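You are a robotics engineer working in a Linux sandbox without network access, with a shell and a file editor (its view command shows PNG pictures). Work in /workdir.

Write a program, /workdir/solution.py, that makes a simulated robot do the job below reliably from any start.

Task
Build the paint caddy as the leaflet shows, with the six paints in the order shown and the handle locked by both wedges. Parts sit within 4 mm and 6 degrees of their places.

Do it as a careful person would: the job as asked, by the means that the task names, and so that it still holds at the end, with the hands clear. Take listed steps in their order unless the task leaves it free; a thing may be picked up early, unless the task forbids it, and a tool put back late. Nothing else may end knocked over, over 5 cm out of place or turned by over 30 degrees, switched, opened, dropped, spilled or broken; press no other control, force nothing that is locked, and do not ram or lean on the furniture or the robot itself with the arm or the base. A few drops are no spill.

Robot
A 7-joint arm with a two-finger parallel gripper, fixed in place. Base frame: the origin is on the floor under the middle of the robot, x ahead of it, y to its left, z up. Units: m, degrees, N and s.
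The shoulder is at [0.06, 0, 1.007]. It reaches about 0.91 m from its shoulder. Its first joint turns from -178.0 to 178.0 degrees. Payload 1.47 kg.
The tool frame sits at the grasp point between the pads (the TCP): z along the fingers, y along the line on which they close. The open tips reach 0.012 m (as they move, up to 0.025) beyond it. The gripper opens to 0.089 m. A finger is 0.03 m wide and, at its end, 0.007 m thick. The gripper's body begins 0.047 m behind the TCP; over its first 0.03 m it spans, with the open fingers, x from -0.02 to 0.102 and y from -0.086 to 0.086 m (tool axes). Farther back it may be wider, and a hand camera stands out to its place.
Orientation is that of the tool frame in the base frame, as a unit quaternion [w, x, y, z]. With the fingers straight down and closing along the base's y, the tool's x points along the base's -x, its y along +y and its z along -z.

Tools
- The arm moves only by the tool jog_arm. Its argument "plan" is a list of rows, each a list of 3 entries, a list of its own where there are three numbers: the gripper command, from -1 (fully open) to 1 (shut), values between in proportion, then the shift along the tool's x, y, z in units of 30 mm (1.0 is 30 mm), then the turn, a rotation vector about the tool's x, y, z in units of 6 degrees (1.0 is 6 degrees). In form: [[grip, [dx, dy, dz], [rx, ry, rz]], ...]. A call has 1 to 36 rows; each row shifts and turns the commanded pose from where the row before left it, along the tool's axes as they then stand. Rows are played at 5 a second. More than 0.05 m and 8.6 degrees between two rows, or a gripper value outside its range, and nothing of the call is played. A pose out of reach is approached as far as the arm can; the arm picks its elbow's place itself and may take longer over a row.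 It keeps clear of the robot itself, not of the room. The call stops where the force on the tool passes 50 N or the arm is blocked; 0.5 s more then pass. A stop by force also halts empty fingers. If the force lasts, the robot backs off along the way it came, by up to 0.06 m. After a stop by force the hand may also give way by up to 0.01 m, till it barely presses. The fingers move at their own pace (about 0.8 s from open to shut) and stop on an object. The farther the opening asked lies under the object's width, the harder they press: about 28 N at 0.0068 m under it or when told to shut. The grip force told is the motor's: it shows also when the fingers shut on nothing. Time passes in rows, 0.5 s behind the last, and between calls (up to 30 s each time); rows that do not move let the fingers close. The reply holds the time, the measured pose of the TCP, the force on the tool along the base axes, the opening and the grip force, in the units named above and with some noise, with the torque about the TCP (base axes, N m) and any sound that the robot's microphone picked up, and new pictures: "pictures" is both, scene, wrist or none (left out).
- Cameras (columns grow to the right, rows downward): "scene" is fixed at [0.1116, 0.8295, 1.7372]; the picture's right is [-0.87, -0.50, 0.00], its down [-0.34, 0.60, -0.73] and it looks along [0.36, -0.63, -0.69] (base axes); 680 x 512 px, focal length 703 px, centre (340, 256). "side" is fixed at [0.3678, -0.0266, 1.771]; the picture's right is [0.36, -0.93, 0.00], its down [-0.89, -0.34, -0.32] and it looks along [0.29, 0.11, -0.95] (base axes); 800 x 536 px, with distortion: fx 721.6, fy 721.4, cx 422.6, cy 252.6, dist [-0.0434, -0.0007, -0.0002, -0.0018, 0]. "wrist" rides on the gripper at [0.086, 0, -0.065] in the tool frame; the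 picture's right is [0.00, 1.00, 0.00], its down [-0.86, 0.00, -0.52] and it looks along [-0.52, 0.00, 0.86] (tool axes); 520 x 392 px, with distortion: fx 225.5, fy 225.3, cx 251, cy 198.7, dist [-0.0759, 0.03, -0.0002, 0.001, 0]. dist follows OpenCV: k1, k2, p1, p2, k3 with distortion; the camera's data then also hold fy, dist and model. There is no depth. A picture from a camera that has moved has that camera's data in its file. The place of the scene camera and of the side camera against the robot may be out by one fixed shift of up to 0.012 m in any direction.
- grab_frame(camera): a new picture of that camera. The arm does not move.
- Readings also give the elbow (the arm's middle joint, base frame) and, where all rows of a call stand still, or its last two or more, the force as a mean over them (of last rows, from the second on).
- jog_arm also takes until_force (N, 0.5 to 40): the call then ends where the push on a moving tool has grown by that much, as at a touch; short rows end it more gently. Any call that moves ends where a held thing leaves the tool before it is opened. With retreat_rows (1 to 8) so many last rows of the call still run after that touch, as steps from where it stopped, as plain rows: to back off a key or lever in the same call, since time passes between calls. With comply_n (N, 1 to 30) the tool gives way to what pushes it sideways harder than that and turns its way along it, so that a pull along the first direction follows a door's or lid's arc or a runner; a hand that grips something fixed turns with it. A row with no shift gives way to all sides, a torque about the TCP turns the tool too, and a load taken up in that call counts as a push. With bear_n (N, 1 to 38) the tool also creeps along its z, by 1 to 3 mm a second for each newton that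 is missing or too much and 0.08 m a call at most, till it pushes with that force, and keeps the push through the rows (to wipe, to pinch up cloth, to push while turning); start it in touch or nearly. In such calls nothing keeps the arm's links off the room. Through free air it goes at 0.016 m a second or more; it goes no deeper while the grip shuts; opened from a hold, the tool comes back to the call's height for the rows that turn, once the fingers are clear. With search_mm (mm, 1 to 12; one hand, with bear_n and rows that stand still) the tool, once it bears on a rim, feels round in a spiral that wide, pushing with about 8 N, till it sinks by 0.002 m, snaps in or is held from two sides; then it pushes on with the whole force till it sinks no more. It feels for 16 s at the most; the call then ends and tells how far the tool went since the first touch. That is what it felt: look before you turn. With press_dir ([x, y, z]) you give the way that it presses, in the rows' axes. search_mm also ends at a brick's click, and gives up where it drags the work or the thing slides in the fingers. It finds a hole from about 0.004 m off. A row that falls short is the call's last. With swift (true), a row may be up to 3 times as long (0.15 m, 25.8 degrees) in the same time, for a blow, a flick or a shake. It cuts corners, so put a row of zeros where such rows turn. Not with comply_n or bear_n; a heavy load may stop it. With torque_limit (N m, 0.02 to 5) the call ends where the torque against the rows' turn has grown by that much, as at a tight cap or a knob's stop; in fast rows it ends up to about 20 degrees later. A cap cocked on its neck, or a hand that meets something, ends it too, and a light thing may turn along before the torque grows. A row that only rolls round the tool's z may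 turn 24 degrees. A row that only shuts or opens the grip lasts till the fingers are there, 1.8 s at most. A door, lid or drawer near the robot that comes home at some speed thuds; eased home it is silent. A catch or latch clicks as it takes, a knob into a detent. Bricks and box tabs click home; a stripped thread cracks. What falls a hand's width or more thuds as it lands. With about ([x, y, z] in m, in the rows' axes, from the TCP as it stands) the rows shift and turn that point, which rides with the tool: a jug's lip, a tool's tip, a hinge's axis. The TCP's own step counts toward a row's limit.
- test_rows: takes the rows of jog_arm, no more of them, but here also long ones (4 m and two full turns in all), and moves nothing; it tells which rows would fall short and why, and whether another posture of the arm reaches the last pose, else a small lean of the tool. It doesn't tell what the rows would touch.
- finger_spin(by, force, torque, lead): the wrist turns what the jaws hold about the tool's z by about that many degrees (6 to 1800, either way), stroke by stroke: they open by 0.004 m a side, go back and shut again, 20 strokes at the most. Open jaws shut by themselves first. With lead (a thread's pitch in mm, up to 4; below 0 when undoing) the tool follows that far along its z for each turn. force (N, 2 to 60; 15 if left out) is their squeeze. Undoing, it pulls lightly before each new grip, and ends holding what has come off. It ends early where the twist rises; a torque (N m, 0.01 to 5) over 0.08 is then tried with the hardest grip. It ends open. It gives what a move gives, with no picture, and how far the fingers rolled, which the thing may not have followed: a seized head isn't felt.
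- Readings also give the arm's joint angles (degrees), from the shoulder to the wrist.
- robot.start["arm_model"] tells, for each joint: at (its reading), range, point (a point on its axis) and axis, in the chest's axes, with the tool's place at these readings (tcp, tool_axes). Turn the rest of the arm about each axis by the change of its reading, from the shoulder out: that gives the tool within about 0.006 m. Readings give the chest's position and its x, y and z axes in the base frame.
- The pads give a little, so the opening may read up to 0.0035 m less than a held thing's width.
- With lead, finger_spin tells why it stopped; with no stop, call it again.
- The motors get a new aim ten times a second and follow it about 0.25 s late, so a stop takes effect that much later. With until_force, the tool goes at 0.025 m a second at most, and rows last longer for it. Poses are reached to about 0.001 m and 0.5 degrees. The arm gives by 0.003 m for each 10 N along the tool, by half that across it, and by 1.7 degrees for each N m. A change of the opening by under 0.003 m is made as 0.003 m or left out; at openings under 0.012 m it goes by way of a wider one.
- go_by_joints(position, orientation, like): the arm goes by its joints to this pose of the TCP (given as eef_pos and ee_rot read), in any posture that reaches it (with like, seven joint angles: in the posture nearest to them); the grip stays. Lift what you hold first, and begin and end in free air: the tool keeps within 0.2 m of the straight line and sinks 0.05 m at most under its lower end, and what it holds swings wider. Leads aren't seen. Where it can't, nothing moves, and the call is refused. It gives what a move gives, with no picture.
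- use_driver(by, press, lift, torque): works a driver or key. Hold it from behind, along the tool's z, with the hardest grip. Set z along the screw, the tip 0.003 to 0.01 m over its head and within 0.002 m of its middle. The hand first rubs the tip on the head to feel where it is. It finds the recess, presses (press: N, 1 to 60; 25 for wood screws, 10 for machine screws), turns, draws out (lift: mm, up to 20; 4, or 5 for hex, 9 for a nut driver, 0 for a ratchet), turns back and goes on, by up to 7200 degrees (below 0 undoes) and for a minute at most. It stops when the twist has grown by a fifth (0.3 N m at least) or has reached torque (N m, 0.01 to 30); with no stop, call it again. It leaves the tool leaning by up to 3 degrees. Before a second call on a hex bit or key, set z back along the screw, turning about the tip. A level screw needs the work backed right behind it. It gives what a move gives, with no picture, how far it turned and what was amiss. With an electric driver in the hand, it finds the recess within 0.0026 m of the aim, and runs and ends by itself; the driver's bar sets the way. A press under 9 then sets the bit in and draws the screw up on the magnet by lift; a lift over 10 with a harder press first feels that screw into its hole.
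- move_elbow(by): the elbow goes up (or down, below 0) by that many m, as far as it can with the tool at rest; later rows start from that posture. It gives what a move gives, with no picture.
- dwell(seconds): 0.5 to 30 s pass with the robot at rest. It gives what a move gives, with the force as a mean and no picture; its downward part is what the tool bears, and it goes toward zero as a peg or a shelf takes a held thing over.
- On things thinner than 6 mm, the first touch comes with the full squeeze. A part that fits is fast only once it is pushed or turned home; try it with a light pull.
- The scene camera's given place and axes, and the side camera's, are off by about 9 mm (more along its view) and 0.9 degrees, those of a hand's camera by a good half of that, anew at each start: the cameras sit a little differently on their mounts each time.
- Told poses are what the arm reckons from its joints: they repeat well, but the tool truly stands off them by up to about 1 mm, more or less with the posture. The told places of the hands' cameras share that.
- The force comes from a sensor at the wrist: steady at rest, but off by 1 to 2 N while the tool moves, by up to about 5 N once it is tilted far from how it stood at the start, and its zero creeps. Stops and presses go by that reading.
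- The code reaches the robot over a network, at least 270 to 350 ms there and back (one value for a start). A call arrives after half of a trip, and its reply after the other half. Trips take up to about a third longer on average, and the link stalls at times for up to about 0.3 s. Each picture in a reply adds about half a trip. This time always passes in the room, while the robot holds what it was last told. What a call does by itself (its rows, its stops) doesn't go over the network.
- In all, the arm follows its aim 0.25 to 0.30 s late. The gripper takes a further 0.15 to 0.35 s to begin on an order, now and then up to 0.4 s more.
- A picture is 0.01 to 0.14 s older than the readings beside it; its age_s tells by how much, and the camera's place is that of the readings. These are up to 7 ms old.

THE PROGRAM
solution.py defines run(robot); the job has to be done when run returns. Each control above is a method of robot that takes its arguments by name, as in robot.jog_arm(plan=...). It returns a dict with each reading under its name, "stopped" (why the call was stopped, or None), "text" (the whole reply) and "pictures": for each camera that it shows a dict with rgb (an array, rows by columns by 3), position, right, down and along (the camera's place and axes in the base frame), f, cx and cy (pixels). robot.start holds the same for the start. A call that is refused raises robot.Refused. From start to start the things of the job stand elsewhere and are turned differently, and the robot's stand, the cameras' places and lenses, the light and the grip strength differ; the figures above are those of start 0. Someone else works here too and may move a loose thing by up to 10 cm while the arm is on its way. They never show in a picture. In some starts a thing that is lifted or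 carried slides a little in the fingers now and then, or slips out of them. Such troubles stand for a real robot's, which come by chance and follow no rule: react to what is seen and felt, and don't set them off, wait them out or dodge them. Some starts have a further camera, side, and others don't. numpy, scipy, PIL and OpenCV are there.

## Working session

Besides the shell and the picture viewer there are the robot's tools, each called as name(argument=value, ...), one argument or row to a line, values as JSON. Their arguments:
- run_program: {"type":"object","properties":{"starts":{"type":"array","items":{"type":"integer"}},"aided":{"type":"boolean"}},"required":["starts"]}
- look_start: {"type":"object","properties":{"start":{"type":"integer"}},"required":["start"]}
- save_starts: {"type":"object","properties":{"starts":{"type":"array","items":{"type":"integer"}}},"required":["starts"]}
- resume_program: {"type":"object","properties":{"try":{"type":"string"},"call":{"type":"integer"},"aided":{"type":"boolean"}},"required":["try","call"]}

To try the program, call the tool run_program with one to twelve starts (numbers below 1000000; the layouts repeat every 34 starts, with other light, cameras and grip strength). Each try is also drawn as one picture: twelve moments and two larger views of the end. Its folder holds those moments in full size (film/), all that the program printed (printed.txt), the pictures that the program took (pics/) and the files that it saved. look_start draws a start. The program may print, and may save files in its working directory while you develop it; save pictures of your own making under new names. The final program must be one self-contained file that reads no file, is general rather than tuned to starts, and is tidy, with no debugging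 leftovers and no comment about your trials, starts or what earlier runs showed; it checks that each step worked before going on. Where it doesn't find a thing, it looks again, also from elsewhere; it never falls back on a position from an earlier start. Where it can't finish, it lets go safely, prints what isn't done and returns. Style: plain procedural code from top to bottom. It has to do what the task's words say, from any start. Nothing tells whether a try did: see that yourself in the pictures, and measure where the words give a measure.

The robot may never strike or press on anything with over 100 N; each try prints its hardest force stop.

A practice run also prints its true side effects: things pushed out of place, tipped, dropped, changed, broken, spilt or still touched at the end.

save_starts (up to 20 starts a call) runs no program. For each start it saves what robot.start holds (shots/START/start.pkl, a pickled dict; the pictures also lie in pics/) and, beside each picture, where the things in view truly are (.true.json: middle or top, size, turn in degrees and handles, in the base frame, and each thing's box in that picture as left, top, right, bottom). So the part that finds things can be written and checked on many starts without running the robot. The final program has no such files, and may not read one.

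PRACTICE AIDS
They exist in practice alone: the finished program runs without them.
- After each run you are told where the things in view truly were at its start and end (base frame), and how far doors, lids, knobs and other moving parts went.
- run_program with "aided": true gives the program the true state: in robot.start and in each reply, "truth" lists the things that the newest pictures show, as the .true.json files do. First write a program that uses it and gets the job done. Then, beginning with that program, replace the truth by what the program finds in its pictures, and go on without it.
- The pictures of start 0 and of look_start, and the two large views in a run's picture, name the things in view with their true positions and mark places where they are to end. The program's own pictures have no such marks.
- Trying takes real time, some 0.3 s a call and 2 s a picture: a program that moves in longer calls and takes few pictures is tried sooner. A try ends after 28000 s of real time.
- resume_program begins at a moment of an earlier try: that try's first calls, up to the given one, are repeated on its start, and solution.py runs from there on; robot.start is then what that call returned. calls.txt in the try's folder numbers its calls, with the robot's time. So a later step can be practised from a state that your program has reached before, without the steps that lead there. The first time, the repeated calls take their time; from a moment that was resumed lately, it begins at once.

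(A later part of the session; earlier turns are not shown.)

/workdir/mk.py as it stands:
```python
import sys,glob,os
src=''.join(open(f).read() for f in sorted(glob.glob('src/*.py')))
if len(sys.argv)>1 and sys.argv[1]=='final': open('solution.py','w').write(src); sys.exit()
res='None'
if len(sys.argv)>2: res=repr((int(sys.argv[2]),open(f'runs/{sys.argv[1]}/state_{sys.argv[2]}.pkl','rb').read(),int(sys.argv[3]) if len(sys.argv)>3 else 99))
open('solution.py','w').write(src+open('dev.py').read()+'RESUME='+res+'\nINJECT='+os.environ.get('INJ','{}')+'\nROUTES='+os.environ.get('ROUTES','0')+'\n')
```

```bash
cd /workdir && wc -l src/*.py dev.py mk.py && cat src/a_geom.py src/b_see.py
```

```text
  219 src/a_geom.py
  269 src/b_see.py
  138 src/c_move.py
  107 src/c_route.py
  305 src/d_find.py
  288 src/e_take.py
  211 src/f_build.py
  107 dev.py
    6 mk.py
 1650 total
"""Builds the paint caddy: sides and divider, deck, six paints, handle, two wedges.

Lengths are in mm and angles in degrees; a pose is a 4 x 4 matrix in the robot's base frame.
A part's own frame lies under its middle, with y along its length and z up.
Parts are found by fitting their edges to pictures of the wrist camera, carried low, and put in
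by feel. A part that has moved or fallen is looked for, stood up again and taken afresh.
"""
from functools import cache
from itertools import islice, product
from types import SimpleNamespace

import cv2
import numpy as np
from scipy.ndimage import maximum_filter1d
from scipy.optimize import linear_sum_assignment
from scipy.sparse import coo_matrix
from scipy.sparse.csgraph import dijkstra
from scipy.spatial.transform import Rotation


class Trouble(Exception):
    """A step did not work."""


# ---------------------------------------------------------------- poses

inv = np.linalg.inv
norm = np.linalg.norm


def pose(x=0.0, y=0.0, z=0.0, rx=0.0, ry=0.0, rz=0.0):
    """A shift, with a turn given as a rotation vector."""
    matrix = np.eye(4)
    matrix[:3, :3] = Rotation.from_rotvec([rx, ry, rz], degrees=True).as_matrix()
    matrix[:3, 3] = x, y, z
    return matrix


def between(a, b):
    """The six numbers of the pose that leads from a to b, in a's axes."""
    step = inv(a) @ b
    return np.r_[step[:3, 3], Rotation.from_matrix(step[:3, :3]).as_rotvec(degrees=True)]


def apart(a, b):
    """How far two poses differ, counting a degree as 2 mm."""
    step = between(a, b)
    return np.hypot(norm(step[:3]), 2 * norm(step[3:]))


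def apply(matrix, points):
    return np.asarray(points) @ matrix[:3, :3].T + matrix[:3, 3]


def about(point, rx=0.0, ry=0.0, rz=0.0):
    """A turn about a point."""
    return pose(*point, rx, ry, rz) @ pose(*np.negative(point))


def hand(x=0.0, y=0.0, z=0.0, side=0.0):
    """The tool pointing down, with its camera standing out toward the azimuth `side`."""
    return pose(x, y, z, rz=side) @ pose(rx=180)


def slant(direction):
    """The angle between a unit vector and the upright."""
    return np.degrees(np.arccos(np.clip(direction[2], -1, 1)))


# ---------------------------------------------------------------- the kit

def polyline(corners, spacing=4.0):
    """Points along a line through the corners, each with its direction: rows of six numbers."""
    rows = []
    for a, b in zip(np.array(corners[:-1], float), np.array(corners[1:], float)):
        count = max(2, round(norm(b - a) / spacing))
        margin = min(1.5 / norm(b - a), 0.25)
        for t in np.linspace(margin, 1 - margin, count):
            rows.append(np.r_[a + t * (b - a), (b - a) / norm(b - a)])
    return np.array(rows)


def level(z, corners, spacing=4.0):
    return polyline([(x, y, z) for x, y in corners], spacing)


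def upright(x, y, low, high):
    return polyline([(x, y, low), (x, y, high)], 7.0)


def ring(x, y, z, radius, count=20):
    angle = (np.arange(count) + 0.5) * 2 * np.pi / count
    cos, sin = np.cos(angle), np.sin(angle)
    return np.c_[x + radius * cos, y + radius * sin, z + 0 * cos, -sin, cos, 0 * cos]


def skin_of(boxes, spacing=2.5):
    """Points all over the faces of boxes, each of which is given by two corners."""
    faces = []
    for low, high in boxes:
        ticks = [np.linspace(a, b, int((b - a) / spacing) + 2) for a, b in zip(low, high)]
        for axis in range(3):
            face = [line[[0, -1]] if k == axis else line for k, line in enumerate(ticks)]
            faces.append(np.stack(np.meshgrid(*face), axis=-1).reshape(-1, 3))
    return np.vstack(faces)


def shape(edges, boxes, face, whole=(), turns=(0, 180), flips=(0,)):
    """A shape from the edges, solid boxes and face points of its quarter at x, y >= 0.

    turns and flips: the angles about z and y by which it comes to look the same."""
    signs = [np.array([sx, sy, 1.0]) for sx in (-1, 1) for sy in (-1, 1)]
    boxes = np.unique([np.sort(np.array(box) * s, axis=0) for s in signs for box in boxes], axis=0)
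    middle = np.array([0, 0, boxes[:, 1, 2].max() / 2])
    return SimpleNamespace(
        edges=np.vstack([line * np.r_[s, s] for s in signs for line in edges] + list(whole)),
        face=np.vstack([np.array(face) * s for s in signs]), boxes=boxes, skin=skin_of(boxes),
        middle=middle, twins=[about(middle, ry=flip) @ pose(rz=turn)
                              for flip in flips for turn in turns])


def board_shape():
    """The work board with its rails, pegs, stands and the jig."""
    blocks = ([(x + side, 255, 3.5, 65, 12) for x in (0, 55, 110) for side in (-7, 7)]
              + [(78, y, 42, 4, 10) for y in (-228, -282)] + [(-95, y, 18, 6, 10) for y in (-70, 70)]
              + [(-90, y, 15, 12, 26) for y in (215, 290)] + [(x, 0, 6, 57, 8) for x in (-17, 107)]
              + [(45, y, 33, 6, 8) for y in (-102, 102)] + [(0, 0, 150, 380, 0)])
    corners = np.array([(1, 1), (1, -1), (-1, -1), (-1, 1), (1, 1)])
    boxes = np.array([[(x - dx, y - dy, -4), (x + dx, y + dy, top)] for x, y, dx, dy, top in blocks])
    return SimpleNamespace(
        edges=np.vstack([level(top, corners * (dx, dy) + (x, y), 16) for x, y, dx, dy, top in blocks]),
        boxes=boxes[:-1], skin=skin_of(boxes))


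BOARD = board_shape()
BASE = shape(
    [level(60, [(24, 95), (55, 95), (55, 80), (50.2, 80), (50.2, 85.8), (43.8, 85.8), (43.8, 80),
                (3.2, 80)]),
     level(9, [(55, 0), (55, 78)], 7), level(9, [(6, 80), (42, 80)], 7)]
    + [upright(x, 80, 12, 58) for x in (3.2, 43.8, 50.2, 55)] + [upright(55, 95, 12, 58)]
    + [upright(21.8, y, 66, 162) for y in (86, 95)]
    + [level(174, [(0, y), (10, y)]) for y in (86, 95)]
    + [polyline([(0, y, 150), (9.3, y, 150), (9.3, y, 164), (0, y, 164)]) for y in (86, 95)],
    [[(-55, -95, 0), (55, 95, 9)], [(3.2, 80, 0), (43.8, 95, 60)], [(50.2, 80, 0), (55, 95, 60)],
     [(-55, 85.8, 0), (55, 95, 60)], [(-21.8, 86, 0), (21.8, 95, 150)],
     [(9.3, 86, 0), (21.8, 95, 168)], [(-16, 86, 164), (16, 95, 174)]],
    [(x, 90, 60) for x in (30, 38, 46)] + [(5, 90, 174)])
PANEL = shape(
    [level(z, [(3, 0), (3, 84)], 6) for z in (0, 50.2)]
    + [level(z, [(0, 85), (2.5, 85)]) for z in (0, 50.2)] + [upright(3, 85, 4, 48)],
    [[(-3, -85, 0), (3, 85, 50.2)]], [(0, y, z) for y in range(20, 80, 15) for z in (10, 25, 40)],
    flips=(0, 180))
HEART = shape([polyline([(3, 0, 12), (3, 14.3, 27.5)], 2), polyline([(3, 5, 38), (3, 0, 33.5)], 2)],
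              PANEL.boxes, PANEL.face)
DECK = shape(
    [level(z, [(55, 0), (55, 95), (22.5, 95), (22.5, 85.5), (0, 85.5)], 5) for z in (0, 6)],
    [[(-55, -85.5, 0), (55, 85.5, 6)], [(22.5, -95, 0), (55, 95, 6)]],
    [(x, y, 6) for x in (0, 48) for y in (27, 78)],
    [ring(x, y, z, 18) for x in (-23.5, 23.5) for y in (-54, 0, 54) for z in (0, 6)],
    flips=(0, 180))
PAINT = shape(
    [], [[(-x, -y, 0), (x, y, 72)] for x, y in ((16.5, 7), (13, 13), (7, 16.5))]
    + [[(-x, -y, 70), (x, y, 100)] for x, y in ((12.5, 7), (7, 12.5))],
    [(3, 3, 100), (14, 5, 70), (5, 14, 70), (11, 11, 55)],
    [ring(0, 0, 100, 12.75), ring(0, 0, 100, 8.7, 16)], turns=range(0, 360, 15))
HANDLE = shape(
    [line for z in (0, 12) for line in (
        level(z, [(8.9, 0), (8.9, 108)], 6), level(z, [(0, 113.9), (5, 113.9)], 2),
        level(z, [(0, 95.6), (4.85, 95.6), (4.85, 103.1), (0, 103.1)]))],
    [[(-8.9, -113.9, 0), (8.9, 113.9, 12)]], [(3, y, 6) for y in range(20, 90, 15)], flips=(0, 180))
WEDGE = shape(
    [level(54, [(0, 3), (9, 3)], 2), level(54, [(10.8, 0), (10.8, 2.5)]),
     polyline([(10.8, 3, 26), (10.8, 3, 52)]), level(24, [(4.5, 3), (9.5, 3)], 2),
     polyline([(0, 3, 0), (2.7, 3, 0), (4.1, 3, 12), (4.1, 3, 24)])],
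    [[(-10.8, -3, 24), (10.8, 3, 54)], [(-3.5, -3, 0), (3.5, 3, 25)]],
    [(x, 0, z) for x in (2, 6) for z in (30, 39, 48)] + [(1, 0, 14)])
LEAFLET = skin_of([[(x, -300, z - 5), (x + 40, 300, z)]
                   for x, z in ((175, 60), (205, 120), (235, 180), (265, 240))], 4)

HUES = {'red': 355, 'orange': 30, 'yellow': 53, 'green': 150, 'blue': 218, 'purple': 277,
        'pink': 327, 'wood': 45}


def part(name, form, colour, rack=None, seat=None):
    """A thing, with its place on the board at the start (rack) and its place in the base (seat).

    height: over the board while it stands level, else None. hold: its pose on the tool while it
    is held. lost: its pose is no more than a guess. views: those in which it was last spotted."""
    return SimpleNamespace(name=name, shape=form, colour=colour, rack=rack, seat=seat, pose=None,
                           height=0.0 if rack is None else rack[2, 3], hold=None, views=[],
                           lost=False, done=False)


board = part('work board', BOARD, 'wood')
base = part('base', BASE, 'white', pose(45, 0, 0))
panels = [part('front side', PANEL, 'pink', pose(0, 255, 0), pose(-47, 0, 9)),
          part('back side', PANEL, 'pink', pose(55, 255, 0), pose(47, 0, 9)),
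          part('divider', PANEL, 'wood', pose(110, 255, 0), pose(0, 0, 9))]
deck = part('deck', DECK, 'wood', pose(78, -255, 10), pose(0, 0, 60))
paints = [part(colour + ' paint', PAINT, colour, seat=pose(x, y, 9))
          for x, row in ((23.5, ('green', 'blue', 'purple')), (-23.5, ('red', 'orange', 'yellow')))
          for y, colour in zip((54, 0, -54), row)]
handle = part('handle', HANDLE, 'black', pose(-95, 0, 10), pose(0, 0, 150))
wedges = [part('left wedge', WEDGE, 'pink', pose(-90, 290, 2), pose(0, 99.3, 138)),
          part('right wedge', WEDGE, 'pink', pose(-90, 215, 2), pose(0, -99.3, 138))]
STEPS = panels + [deck] + paints + [handle] + wedges
THINGS = [board, base] + STEPS
RACKED = [thing for thing in THINGS if thing.rack is not None]
KIT = SimpleNamespace(
    edges=np.vstack([BOARD.edges[BOARD.edges[:, 2] == 0]] + [
        thing.shape.edges[thing.shape.edges[:, 2] > 2][::3] + np.r_[thing.rack[:3, 3], 0, 0, 0]
        for thing in RACKED]),
    boxes=np.vstack([BOARD.boxes] + [thing.shape.boxes + thing.rack[:3, 3] for thing in RACKED]))

# tool: the measured pose of the TCP. aim: its commanded pose. lens: the camera's pose on the tool.
arm = SimpleNamespace(robot=None, shoulder=None, tool=None, aim=None, grip=-1.0, gap=0.0,
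                      lens=None, mounts=[], held=None, width=0.0, first_hold=None)


# ---------------------------------------------------------------- seeing

PADS = pose(z=15)                       # where the pads bear on a part, in the tool frame
STANDING = (5, 5, 0.4, 1e-3, 1e-3, 3)    # how far off a standing part's pose may be
HELD = (1, 1, 0.02, 0.2, 0.02, 0.3)     # the same for a part in the fingers, in the tool's axes
SLID = (2, 1, 3, 0.2, 2, 0.3)           # for one that has slid in them
FALLEN = (5, 5, 5, 5, 5, 5)             # and for one that lies anyhow


def camera(view):
    return view.tool @ arm.lens


def pose_in(view, thing):
    """Where the thing is in this view; a held thing rides with the tool."""
    return thing.pose if thing.hold is None else view.tool @ thing.hold


def pivot_of(thing):
    """The frame, within the thing, in which the steps of a fit are taken."""
    return np.eye(4) if thing.hold is None else inv(thing.hold) @ PADS


def pixels(view, local):
    """Projects points that are given in the camera's frame."""
    depth = np.maximum(local[..., 2], 1.0)
    x, y = local[..., 0] / depth, local[..., 1] / depth
    r = np.minimum(x * x + y * y, 4.0)
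    k1, k2, p1, p2, k3 = view.dist
    gain = 1 + r * (k1 + r * (k2 + r * k3))
    bent = np.stack([x * gain + 2 * p1 * x * y + p2 * (r + 2 * x * x),
                     y * gain + 2 * p2 * x * y + p1 * (r + 2 * y * y)], axis=-1)
    return bent * view.focal + view.centre


def sample(view, places):
    """The colours at a two-dimensional array of pixel places."""
    return cv2.remap(view.image, places.astype(np.float32), None, cv2.INTER_LINEAR,
                     borderMode=cv2.BORDER_REPLICATE)


def fingertip(gap):
    """How far the finger tips reach beyond the TCP."""
    return np.interp(gap, [0, 30, 52, 66, 89], [25, 24.2, 22.2, 19.3, 12])


def hand_boxes(gap, rim=0.0):
    """Finger tips, pads, links and knuckles, then palm, wrist, side box, camera and its stalk."""
    tip, half = fingertip(gap), gap / 2
    boxes = [[(-15.5, half, tip - 14), (15.5, half + 8, tip)],
             [(-15.5, half, tip - 45), (15.5, half + 14, tip - 10)],
             [(-15.5, half, -40), (15.5, half + 27, tip - 42)],
             [(-15.5, half, -85), (15.5, half + 42, -32)],
             [(-30, 0, -150), (30, 48, -47)], [(-42, 0, -280), (42, 42, -150)],
             [(-58, 0, -116), (-30, 20, -79)], [(70, 0, -92), (103, 20, -61)],
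             [(30, 0, -135), (90, 8, -85)]]
    boxes = np.array(boxes) + [[-rim], [rim]]
    return np.array([np.sort(box * [1, s, 1], axis=0) for box in boxes for s in (-1, 1)])


def shaded(eye, points, frame, boxes):
    """Which points the boxes, given in that frame, hide from the eye."""
    points = apply(inv(frame), points)[:, None]
    rays = apply(inv(frame), eye) - points + 1e-9
    a, b = (boxes[:, 0] + 0.1 - points) / rays, (boxes[:, 1] - 0.1 - points) / rays
    enter, leave = np.minimum(a, b).max(axis=2), np.maximum(a, b).min(axis=2)
    return ((leave > np.maximum(enter, 0)) & (enter < 1)).any(axis=1)


def in_sight(view, points, skip=None, things=THINGS):
    """Which points lie in the picture, hidden neither by the hand nor by a known thing."""
    local = apply(inv(camera(view)), points)
    places = pixels(view, local)
    size = np.array(view.image.shape[1::-1])
    seen = (local[:, 2] > 20) & (places > 5).all(axis=1) & (places < size - 6).all(axis=1)
    eye = camera(view)[:3, 3]
    seen[seen] = ~shaded(eye, points[seen], view.tool, hand_boxes(view.gap, 1.2)[:10])
    for thing in things:
        if thing.pose is not None and not thing.lost and thing is not skip:
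            seen[seen] = ~shaded(eye, points[seen], pose_in(view, thing), thing.shape.boxes)
    return seen


def edges_from(form, eye):
    """A shape's edges as seen from there. A bottle shows its flanks and the near side of its ends."""
    if form is not PAINT:
        return form.edges
    azimuth, distance = np.arctan2(eye[1], eye[0]), np.hypot(eye[0], eye[1])
    lines = [form.edges] if eye[2] > 115 else []
    if distance < 45:
        return np.vstack(lines + [np.zeros((0, 6))])
    for end in [ring(0, 0, 1, 16.5, 32)] + ([] if lines else [ring(0, 0, 100, 12.75)]):
        lines.append(end[end[:, :2] @ eye[:2] > 6 * distance])
    for radius, low, high in ((17, 5, 64), (12.75, 82, 97)):
        for sign in (-1, 1):
            angle = azimuth + sign * np.arccos(radius / distance)
            lines.append(upright(radius * np.cos(angle), radius * np.sin(angle), low, high))
    return np.vstack(lines)


def visible_edges(view, thing):
    """The thing's edge points that this view should show, in the thing's frame."""
    frame = pose_in(view, thing)
    edges = edges_from(thing.shape, apply(inv(frame), camera(view)[:3, 3]))
    skip = thing if thing.shape is PAINT else None
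    return edges[in_sight(view, apply(frame, edges[:, :3]), skip)]


def match_edges(view, thing, radius):
    """Looks across each edge of the thing for the picture's edge, within so many pixels.

    Gives the misses in pixels, their slopes against a step of the thing and against a step of
    the camera, and the number of points that were tried."""
    edges = visible_edges(view, thing)
    frame = inv(camera(view)) @ pose_in(view, thing)
    local = apply(frame, edges[:, :3])
    place = pixels(view, local)
    along = pixels(view, local + edges[:, 3:] @ frame[:3, :3].T) - place
    keep = norm(along, axis=1) > 0.15
    if not keep.any():
        return np.zeros(0), np.zeros((0, 6)), np.zeros((0, 6)), 0
    edges, local, place, along = edges[keep], local[keep], place[keep], along[keep]
    along /= norm(along, axis=1)[:, None]
    across = along[:, ::-1] * [-1, 1]
    steps = np.arange(-radius - 1, radius + 1.01, 0.5)
    line = place[:, None] + steps[:, None] * across[:, None]
    profile = sum(sample(view, line + shift * along[:, None]) for shift in (-1, 0, 1)) / 3
    rise = norm(profile[:, 2:] - profile[:, :-2], axis=2)
    left, middle, right = rise[:, :-2], rise[:, 1:-1], rise[:, 2:]
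    peaks = ((middle >= left) & (middle > right) & (middle > 7)) * np.sqrt(middle)
    peaks *= np.exp(-(steps[2:-2] / radius) ** 2)
    best = np.arange(len(edges)), peaks.argmax(axis=1)
    bend = np.minimum(left[best] - 2 * middle[best] + right[best], -1e-6)
    miss = steps[2:-2][best[1]] + 0.25 * (left[best] - right[best]) / bend
    slope = np.stack([((pixels(view, local + 0.01 * axis) - place) * across).sum(axis=1) / 0.01
                      for axis in np.eye(3)], axis=1)
    pivot = frame @ pivot_of(thing)
    own = slope @ pivot[:3, :3]
    by_thing = np.c_[own, np.radians(np.cross(apply(inv(pivot), local), own))]
    by_camera = -np.c_[slope, np.radians(np.cross(local, slope))]
    found = peaks[best] > 0
    return miss[found], by_thing[found], by_camera[found], len(edges)


def fit(things, views, spread=STANDING, radii=(3, 2, 1.5, 1.5), lens_spread=(1e-6,) * 6):
    """Moves the things, and the camera if asked, until their edges lie on those in the views.

    spread: how far each of the six numbers of a pose is expected to be off."""
    stiffness = np.r_[np.tile(spread, len(things)), lens_spread] ** -2.0
    drift = np.zeros(len(stiffness))
    for radius in radii:
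        misses, slopes = [], []
        for index, thing in enumerate(things):
            for view in views:
                miss, by_thing, by_camera, _ = match_edges(view, thing, radius)
                slope = np.zeros((len(miss), len(stiffness)))
                slope[:, 6 * index:6 * index + 6], slope[:, -6:] = by_thing, by_camera
                misses.append(miss)
                slopes.append(slope)
        miss, slope = np.concatenate(misses), np.vstack(slopes)
        step = np.zeros(len(stiffness))
        for _ in range(6):
            weight = 1.5 / (1 + ((miss - slope @ step) / (radius / 4)) ** 2)
            step = np.linalg.solve(slope.T @ (weight[:, None] * slope) + np.diag(stiffness),
                                   slope.T @ (weight * miss) - stiffness * drift)
        drift += step
        for thing, change in zip(things, step.reshape(-1, 6)):
            if thing.hold is None:
                thing.pose = thing.pose @ pose(*change)
            else:
                thing.hold = PADS @ pose(*change) @ inv(PADS) @ thing.hold
        arm.lens = arm.lens @ pose(*step[-6:])


def measure(thing, views, spread=STANDING):
    """Fits a thing that stands level at its known height over the board."""
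    thing.pose = standing(thing.pose, thing.height)
    fit([thing], views, spread)


def standing(place, height):
    """The pose, set level at a height over the board."""
    x, y, _, _, _, turn = between(board.pose, place)
    return board.pose @ pose(x, y, height, rz=turn)


def support(thing, views):
    """The share of the thing's visible edge points that the views show."""
    matches = [match_edges(view, thing, 1.5) for view in views]
    hits = sum((np.abs(match[0]) < 0.9).sum() for match in matches)
    return hits / max(sum(match[3] for match in matches), 12)


def colour_of(thing, views):
    """Hue, saturation and brightness of the thing's faces, or None if none is in sight."""
    colours = []
    for view in views:
        points = apply(pose_in(view, thing), thing.shape.face)
        points = points[in_sight(view, points, thing)]
        if len(points):
            colours.extend(sample(view, pixels(view, apply(inv(camera(view)), points))[None])[0])
    if not colours:
        return None
    hsv = cv2.cvtColor(np.array([colours], np.float32) / 255, cv2.COLOR_RGB2HSV)[0]
    weight = hsv[:, 1] ** 3 * np.where(hsv[:, 2] > 0.97, 0.2, 1.0)
    hue = np.degrees(np.angle(weight @ np.exp(1j * np.radians(hsv[:, 0]))))
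    return hue % 360, np.percentile(hsv[:, 1], 70), np.median(hsv[:, 2])


def hue_gap(hue, colour):
    return abs((hue - HUES[colour] + 180) % 360 - 180)


def has_its_colour(thing, views):
    colour = colour_of(thing, views)
    if colour is None:
        return False
    hue, saturation, brightness = colour
    if thing.colour == 'black':
        return brightness < 0.45
    if thing.colour == 'white':
        return saturation < 0.3 and brightness > 0.5
    if thing.shape is PAINT:
        nearest = min(paints, key=lambda paint: hue_gap(hue, paint.colour))
        return saturation > 0.3 and nearest is thing
    return brightness > 0.3 and hue_gap(hue, thing.colour) < 38


def edge_field(view, xs, ys, z):
    """The picture's edges laid on the plane at height z, as twice their angle on the unit circle."""
    grid = np.stack(np.broadcast_arrays(xs[None, :], ys[:, None], z), axis=-1)
    flat = sample(view, pixels(view, apply(inv(camera(view)), grid)))
    seen = in_sight(view, grid[::3, ::3].reshape(-1, 3), things=())
    seen = seen.reshape(grid[::3, ::3].shape[:2]).repeat(3, 0).repeat(3, 1)[:len(ys), :len(xs)]
    rise = (cv2.Sobel(flat, -1, 1, 0) + 1j * cv2.Sobel(flat, -1, 0, 1)) / 8
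    return seen * (rise ** 2).sum(axis=2) / ((np.abs(rise) ** 2).sum(axis=2) + 60)


def candidates(form, views, guess, reach, turns=(0,), cell=1.0, count=1, lowest=0):
    """The poses, shifted from the guess by up to `reach` and turned about the upright, at which
    the shape's level edges fit the views best. Gives pairs of score and pose."""
    edges = np.c_[form.edges[:, :3] @ guess[:3, :3].T, form.edges[:, 3:] @ guess[:3, :3].T]
    edges = edges[(np.abs(edges[:, 5]) < 0.3) & (edges[:, 2] >= lowest)]
    heights = np.round(edges[:, 2])
    margin = int(norm(edges[:, :2], axis=1).max() / cell) + 2
    nx, ny = (np.broadcast_to(reach, 2) / cell).astype(int)
    xs = guess[0, 3] + cell * np.arange(-nx - margin, nx + margin + 1)
    ys = guess[1, 3] + cell * np.arange(-ny - margin, ny + margin + 1)
    fields = {z: sum(edge_field(view, xs, ys, guess[2, 3] + z) for view in views)
              for z in set(heights)}
    scores = np.zeros((len(turns), 2 * ny + 1, 2 * nx + 1))
    for score, turn in zip(scores, turns):
        spin = np.exp(1j * np.radians(turn))
        for (x, y, _, dx, dy, _), z in zip(edges, heights):
            place = (x + 1j * y) * spin / cell
            i, j = margin + round(place.imag), margin + round(place.real)
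            facing = -np.conj((dx + 1j * dy) * spin) ** 2
            score += (fields[z][i:i + 2 * ny + 1, j:j + 2 * nx + 1] * facing).real
    found = []
    for _ in range(count):
        k, i, j = np.unravel_index(scores.argmax(), scores.shape)
        new = pose(rz=turns[k]) @ guess
        new[:3, 3] = guess[:3, 3] + [(j - nx) * cell, (i - ny) * cell, 0]
        found.append((scores[k, i, j] / len(edges) / len(views), new))
        near = int(12 / cell)
        scores[:, max(i - near, 0):i + near + 1, max(j - near, 0):j + near + 1] = -np.inf
    return found
```

```bash
cd /workdir && cat src/c_move.py src/c_route.py
```

```text
# ---------------------------------------------------------------- moving

FLANGE, WRIST_OFFSET, STRETCH = 246.7, 76.0, 643.0
STILL = [0.0, 0.0, 0.0], [0.0, 0.0, 0.0]


def note(reply):
    """Keeps the readings of a reply, and notices when a held thing is gone."""
    w, x, y, z = reply['ee_rot']
    arm.tool = np.eye(4)
    arm.tool[:3, :3] = Rotation.from_quat([x, y, z, w]).as_matrix()
    arm.tool[:3, 3] = 1000 * np.array(reply['eef_pos'])
    arm.gap = 1000 * reply['finger_gap']
    if arm.held and (arm.gap < arm.width - 3.5 or 'left the tool' in (reply['stopped'] or '')):
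        arm.aim, arm.held.lost = arm.tool, True
        leave(arm.held)
        raise Trouble('it slipped out of the fingers')
    return reply


def held_at(thing):
    return arm.tool @ thing.hold


def leave(thing):
    """From now on the thing no longer rides with the tool."""
    thing.pose, thing.hold, thing.views, arm.held = held_at(thing), None, [], None


def bearing(tool):
    """The azimuth of the tool from the shoulder."""
    return np.degrees(np.arctan2(*(tool[:3, 3] - arm.shoulder)[1::-1]))


def attitude(tool):
    """How the hand leans, as a rotation vector's x and y, and the azimuth of its camera."""
    axis = np.cross([0, 0, -1], tool[:3, 2])
    lean = axis / max(norm(axis), 1e-9) * slant(-tool[:3, 2])
    plumb = pose(0, 0, 0, *-lean) @ tool
    side = np.degrees(np.arctan2(plumb[1, 0], plumb[0, 0]))
    return np.r_[lean[:2], (side - bearing(tool) + 180) % 360 - 180 + bearing(tool)]


def reaches(tool):
    """Whether the wrist joint stays near enough to the shoulder."""
    back = arm.shoulder - apply(tool, [0, 0, -FLANGE])
    axial = back @ tool[:3, 2]
    return np.hypot(axial, norm(back - axial * tool[:3, 2]) - WRIST_OFFSET) <= STRETCH


def within_reach(tool, pivot=None, axis=None):
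    """The tool pose, tipped about the pivot toward the shoulder as little as its reach needs."""
    pivot = tool[:3, 3] if pivot is None else pivot
    if axis is None:
        axis = np.cross(pivot - arm.shoulder, [0, 0, 1])
    for angle in np.arange(0, 40, 0.2):
        tipped = about(pivot, *(axis / norm(axis) * angle)) @ tool
        if reaches(tipped):
            return tipped
    raise Trouble('a place is out of reach')


def stations(start, goal, step):
    """Poses on the straight way to the goal, at most `step` mm and step / 2 degrees apart."""
    way = between(start, goal)
    count = max(1, norm(way[:3]) / step, norm(way[3:]) / min(step / 2, 8))
    count = int(np.ceil(count))
    return [start @ pose(*(way * k / count)) for k in range(1, count + 1)]


def move(*goals, step=35.0, **options):
    """Moves the tool through the poses, `step` mm a row. Tells whether nothing stopped it."""
    path = [arm.aim]
    for goal in goals:
        path += stations(path[-1], goal, step)
    for first in range(0, len(path) - 1, 36):
        piece = path[first:first + 37]
        rows = [between(a, b) for a, b in zip(piece, piece[1:])]
        plan = [[arm.grip, (row[:3] / 30).tolist(), (row[3:] / 6).tolist()] for row in rows]
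        reply = note(arm.robot.jog_arm(plan=plan, **options))
        arm.aim = piece[-1]
        if reply['stopped']:
            passed = [p for a, b in zip(piece, piece[1:]) for p in stations(a, b, step / 8)]
            arm.aim = min(passed, key=lambda p: apart(p, arm.tool))
            if 'commanded pose now lies' not in reply['stopped']:
                arm.aim = arm.tool
            return False
    return True


def travel(*goals, step=35.0):
    """A move through free air."""
    if not move(*goals, step=step):
        raise Trouble('the arm was stopped on its way')


def swing_to(goal):
    """Goes to a pose high over the work by the joints, into the posture with the elbow up."""
    azimuth, side = bearing(goal), attitude(goal)[2]
    x, y, z, w = Rotation.from_matrix(goal[:3, :3]).as_quat()
    try:
        reply = note(arm.robot.go_by_joints(position=(goal[:3, 3] / 1000).tolist(),
                                            orientation=[w, x, y, z],
                                            like=[azimuth, 10, 0, 100, 0, 75, azimuth - side]))
    except arm.robot.Refused:
        travel(goal)
        return
    arm.aim = arm.tool if reply['stopped'] else goal
    if reply['stopped']:
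        raise Trouble('the arm was stopped on its way')


def set_gap(gap):
    """Opens or shuts the fingers; at 0 they squeeze what is between them."""
    arm.grip = float(np.clip(1 - gap / 44.4, -1, 1))
    note(arm.robot.jog_arm(plan=[[arm.grip, *STILL]]))


def look():
    """Lets the arm settle and takes a picture with the wrist camera."""
    picture = note(arm.robot.jog_arm(plan=[[arm.grip, *STILL]], pictures='wrist'))['pictures']['wrist']
    told = np.eye(4)
    told[:3, :3] = np.array([picture['right'], picture['down'], picture['along']]).T
    told[:3, 3] = 1000 * np.array(picture['position'])
    # The camera's axes are told more finely than the tool's, so the tool's are taken from them.
    arm.mounts.append(between(arm.tool, told))
    mount = pose(*np.mean(arm.mounts, axis=0))
    arm.tool[:3, :3] = Rotation.from_matrix(told[:3, :3] @ mount[:3, :3].T).as_matrix()
    arm.aim = arm.aim @ pose(*between(arm.aim, arm.tool) / 2)
    if arm.lens is None:
        arm.lens = mount
    return SimpleNamespace(
        image=cv2.GaussianBlur(np.asarray(picture['rgb'], np.float32), (0, 0), 0.6),
        tool=arm.tool.copy(), gap=arm.gap, dist=picture.get('dist', np.zeros(5)),
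        focal=np.array([picture['f'], picture.get('fy', picture['f'])]),
        centre=np.array([picture['cx'], picture['cy']]) - 0.5)


# ---------------------------------------------------------------- keeping clear

CELL, REACH_OF_MAP = 1.5, 400    # the height map's cell, and half its width in cells


def cells_of(points):
    return tuple(np.clip(np.round(points[:, :2] / CELL).astype(int) + REACH_OF_MAP,
                         0, 2 * REACH_OF_MAP).T)


def relief(skip=None, margin=1):
    """A map of the heights over the board, with every thing widened by `margin` cells."""
    heights = np.full((2 * REACH_OF_MAP + 1,) * 2, -9, np.float32)
    skins = [apply(inv(board.pose) @ thing.pose, thing.shape.skin) for thing in THINGS
             if thing is not skip and thing.pose is not None and thing.hold is None and not thing.lost]
    for skin in skins + [LEAFLET]:
        np.maximum.at(heights, cells_of(skin), skin[:, 2])
    return cv2.dilate(heights, np.ones((2 * margin + 1,) * 2, np.uint8))


def headroom(heights, place, skin):
    """How far a body at that pose could sink before it meets the height map."""
    points = apply(inv(board.pose) @ place, skin)
    return (points[:, 2] - heights[cells_of(points)]).min()


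@cache
def hand_skin(gap):
    boxes = hand_boxes(gap)
    return np.vstack([skin_of(boxes[:4], 4), skin_of(boxes[4:], 8)])


def can_pose(tool):
    """Whether the arm can put the hand like this, with its wrist joints short of their ends."""
    lean = slant(-tool[:3, 2])
    return (lean < 82 and reaches(tool) and reaches(pose(z=20) @ tool)
            and abs(attitude(tool)[2] - bearing(tool)) < 165 - lean / 2)


def lowest_flight(heights, xs, ys, underside):
    """For a body whose origin is over the grid of xs and ys: the least height that clears the map."""
    step = xs[1] - xs[0]
    shifts = np.round(underside[:, :2] / step).astype(int)
    margin = np.abs(shifts).max()
    low = np.full((2 * margin + 1,) * 2, np.inf)
    np.minimum.at(low, tuple((shifts + margin).T), underside[:, 2])
    wide = [line[0] + step * np.arange(-margin, len(line) + margin) for line in (xs, ys)]
    grid = np.stack(np.meshgrid(*wide, indexing='ij'), axis=-1)
    ground = heights[cells_of(grid.reshape(-1, 2))].reshape(grid.shape[:2])
    flight = np.full((len(xs), len(ys)), -np.inf)
    for i, j in np.argwhere(low < 190):
        np.maximum(flight, ground[i:i + len(xs), j:j + len(ys)] - low[i, j], out=flight)
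    return flight


def cheapest_path(flight, toll, first, last):
    """Through a stack of grids, one for each attitude of the hand. Gives the nodes' indices."""
    number = np.arange(flight.size).reshape(flight.shape)
    whole, head, tail = slice(None), slice(None, -1), slice(1, None)
    links = [((whole, head, whole), (whole, tail, whole), 3), ((whole, whole, head), (whole, whole, tail), 3),
             ((whole, head, head), (whole, tail, tail), 4.2), ((whole, head, tail), (whole, tail, head), 4.2),
             ((head, whole, whole), (tail, whole, whole), 9)]
    costs = [length * (toll[a] + toll[b]) + 4 * abs(flight[a] - flight[b]) for a, b, length in links]
    ends = [np.concatenate([number[link[k]].ravel() for link in links]) for k in (0, 1)]
    graph = coo_matrix((np.concatenate([cost.ravel() for cost in costs]), ends), (flight.size,) * 2)
    onward = dijkstra(graph, directed=False, indices=number[last], return_predecessors=True)[1]
    path = [number[first]]
    while path[-1] != number[last]:
        path.append(onward[path[-1]])
    return np.unravel_index(path, flight.shape)


def low_way(thing, goal, clearance):
    """Poses that take the held thing to over the goal by a way that keeps it low and over the board,
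    so that a fall does the least harm."""
    hold = thing.hold @ pose(*thing.shape.middle)
    tools = arm.aim, goal @ inv(thing.hold)
    begin, end = (apply(inv(board.pose), (tool @ hold)[:3, 3]) for tool in tools)
    ends = [attitude(tool) for tool in tools]
    turns = []
    for rx, ry, side in np.linspace(*ends, 2 + int(norm(ends[1] - ends[0]) / 12)):
        turn = inv(board.pose) @ pose(rx=rx, ry=ry) @ hand(side=side) @ hold
        turns.append(pose(*-turn[:3, 3]) @ turn)
    xs, ys = (end[k] + 3 * np.arange((min(begin[k], end[k]) - end[k]) // 3 - 45,
                                     (max(begin[k], end[k]) - end[k]) // 3 + more)
              for k, more in ((0, 20), (1, 45)))
    heights = relief(margin=2)
    heights[heights < 0] = 25
    flight = np.array([lowest_flight(heights, xs, ys, np.vstack([
        apply(turn, thing.shape.skin - thing.shape.middle) - [0, 0, clearance],
        apply(turn @ inv(hold), hand_skin(round(arm.gap))) - [0, 0, 8]])) for turn in turns])
    nodes = [(k, np.abs(xs - point[0]).argmin(), np.abs(ys - point[1]).argmin())
             for k, point in ((0, begin), (len(turns) - 1, end))]
    # Where it begins and ends, the thing may well be closer to something than the map's margin.
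    for (k, i, j), point in zip(nodes, (begin, end)):
        near = flight[k, i - 2:i + 3, j - 2:j + 3]
        near[:] = np.minimum(near, max(near.min(), point[2]))
    berth = np.array([cv2.dilate(layer, np.ones((7, 7), np.uint8)) for layer in flight])
    toll = 1 + (flight + berth / 2 - 1.5 * flight.min(axis=(1, 2), keepdims=True)) / 20
    k, i, j = cheapest_path(flight, toll, *nodes)
    z = maximum_filter1d(flight[k, i, j], 5)
    z[-3:] = np.maximum(z[-3:], end[2])
    places = [pose(begin[0], begin[1], z[0]) @ turns[0]] + [
        pose(xs[i[n]], ys[j[n]], z[n]) @ turns[k[n]] for n in [*range(2, len(z) - 1, 2), -1]]
    return [board.pose @ place @ pose(*-thing.shape.middle) for place in places]
```

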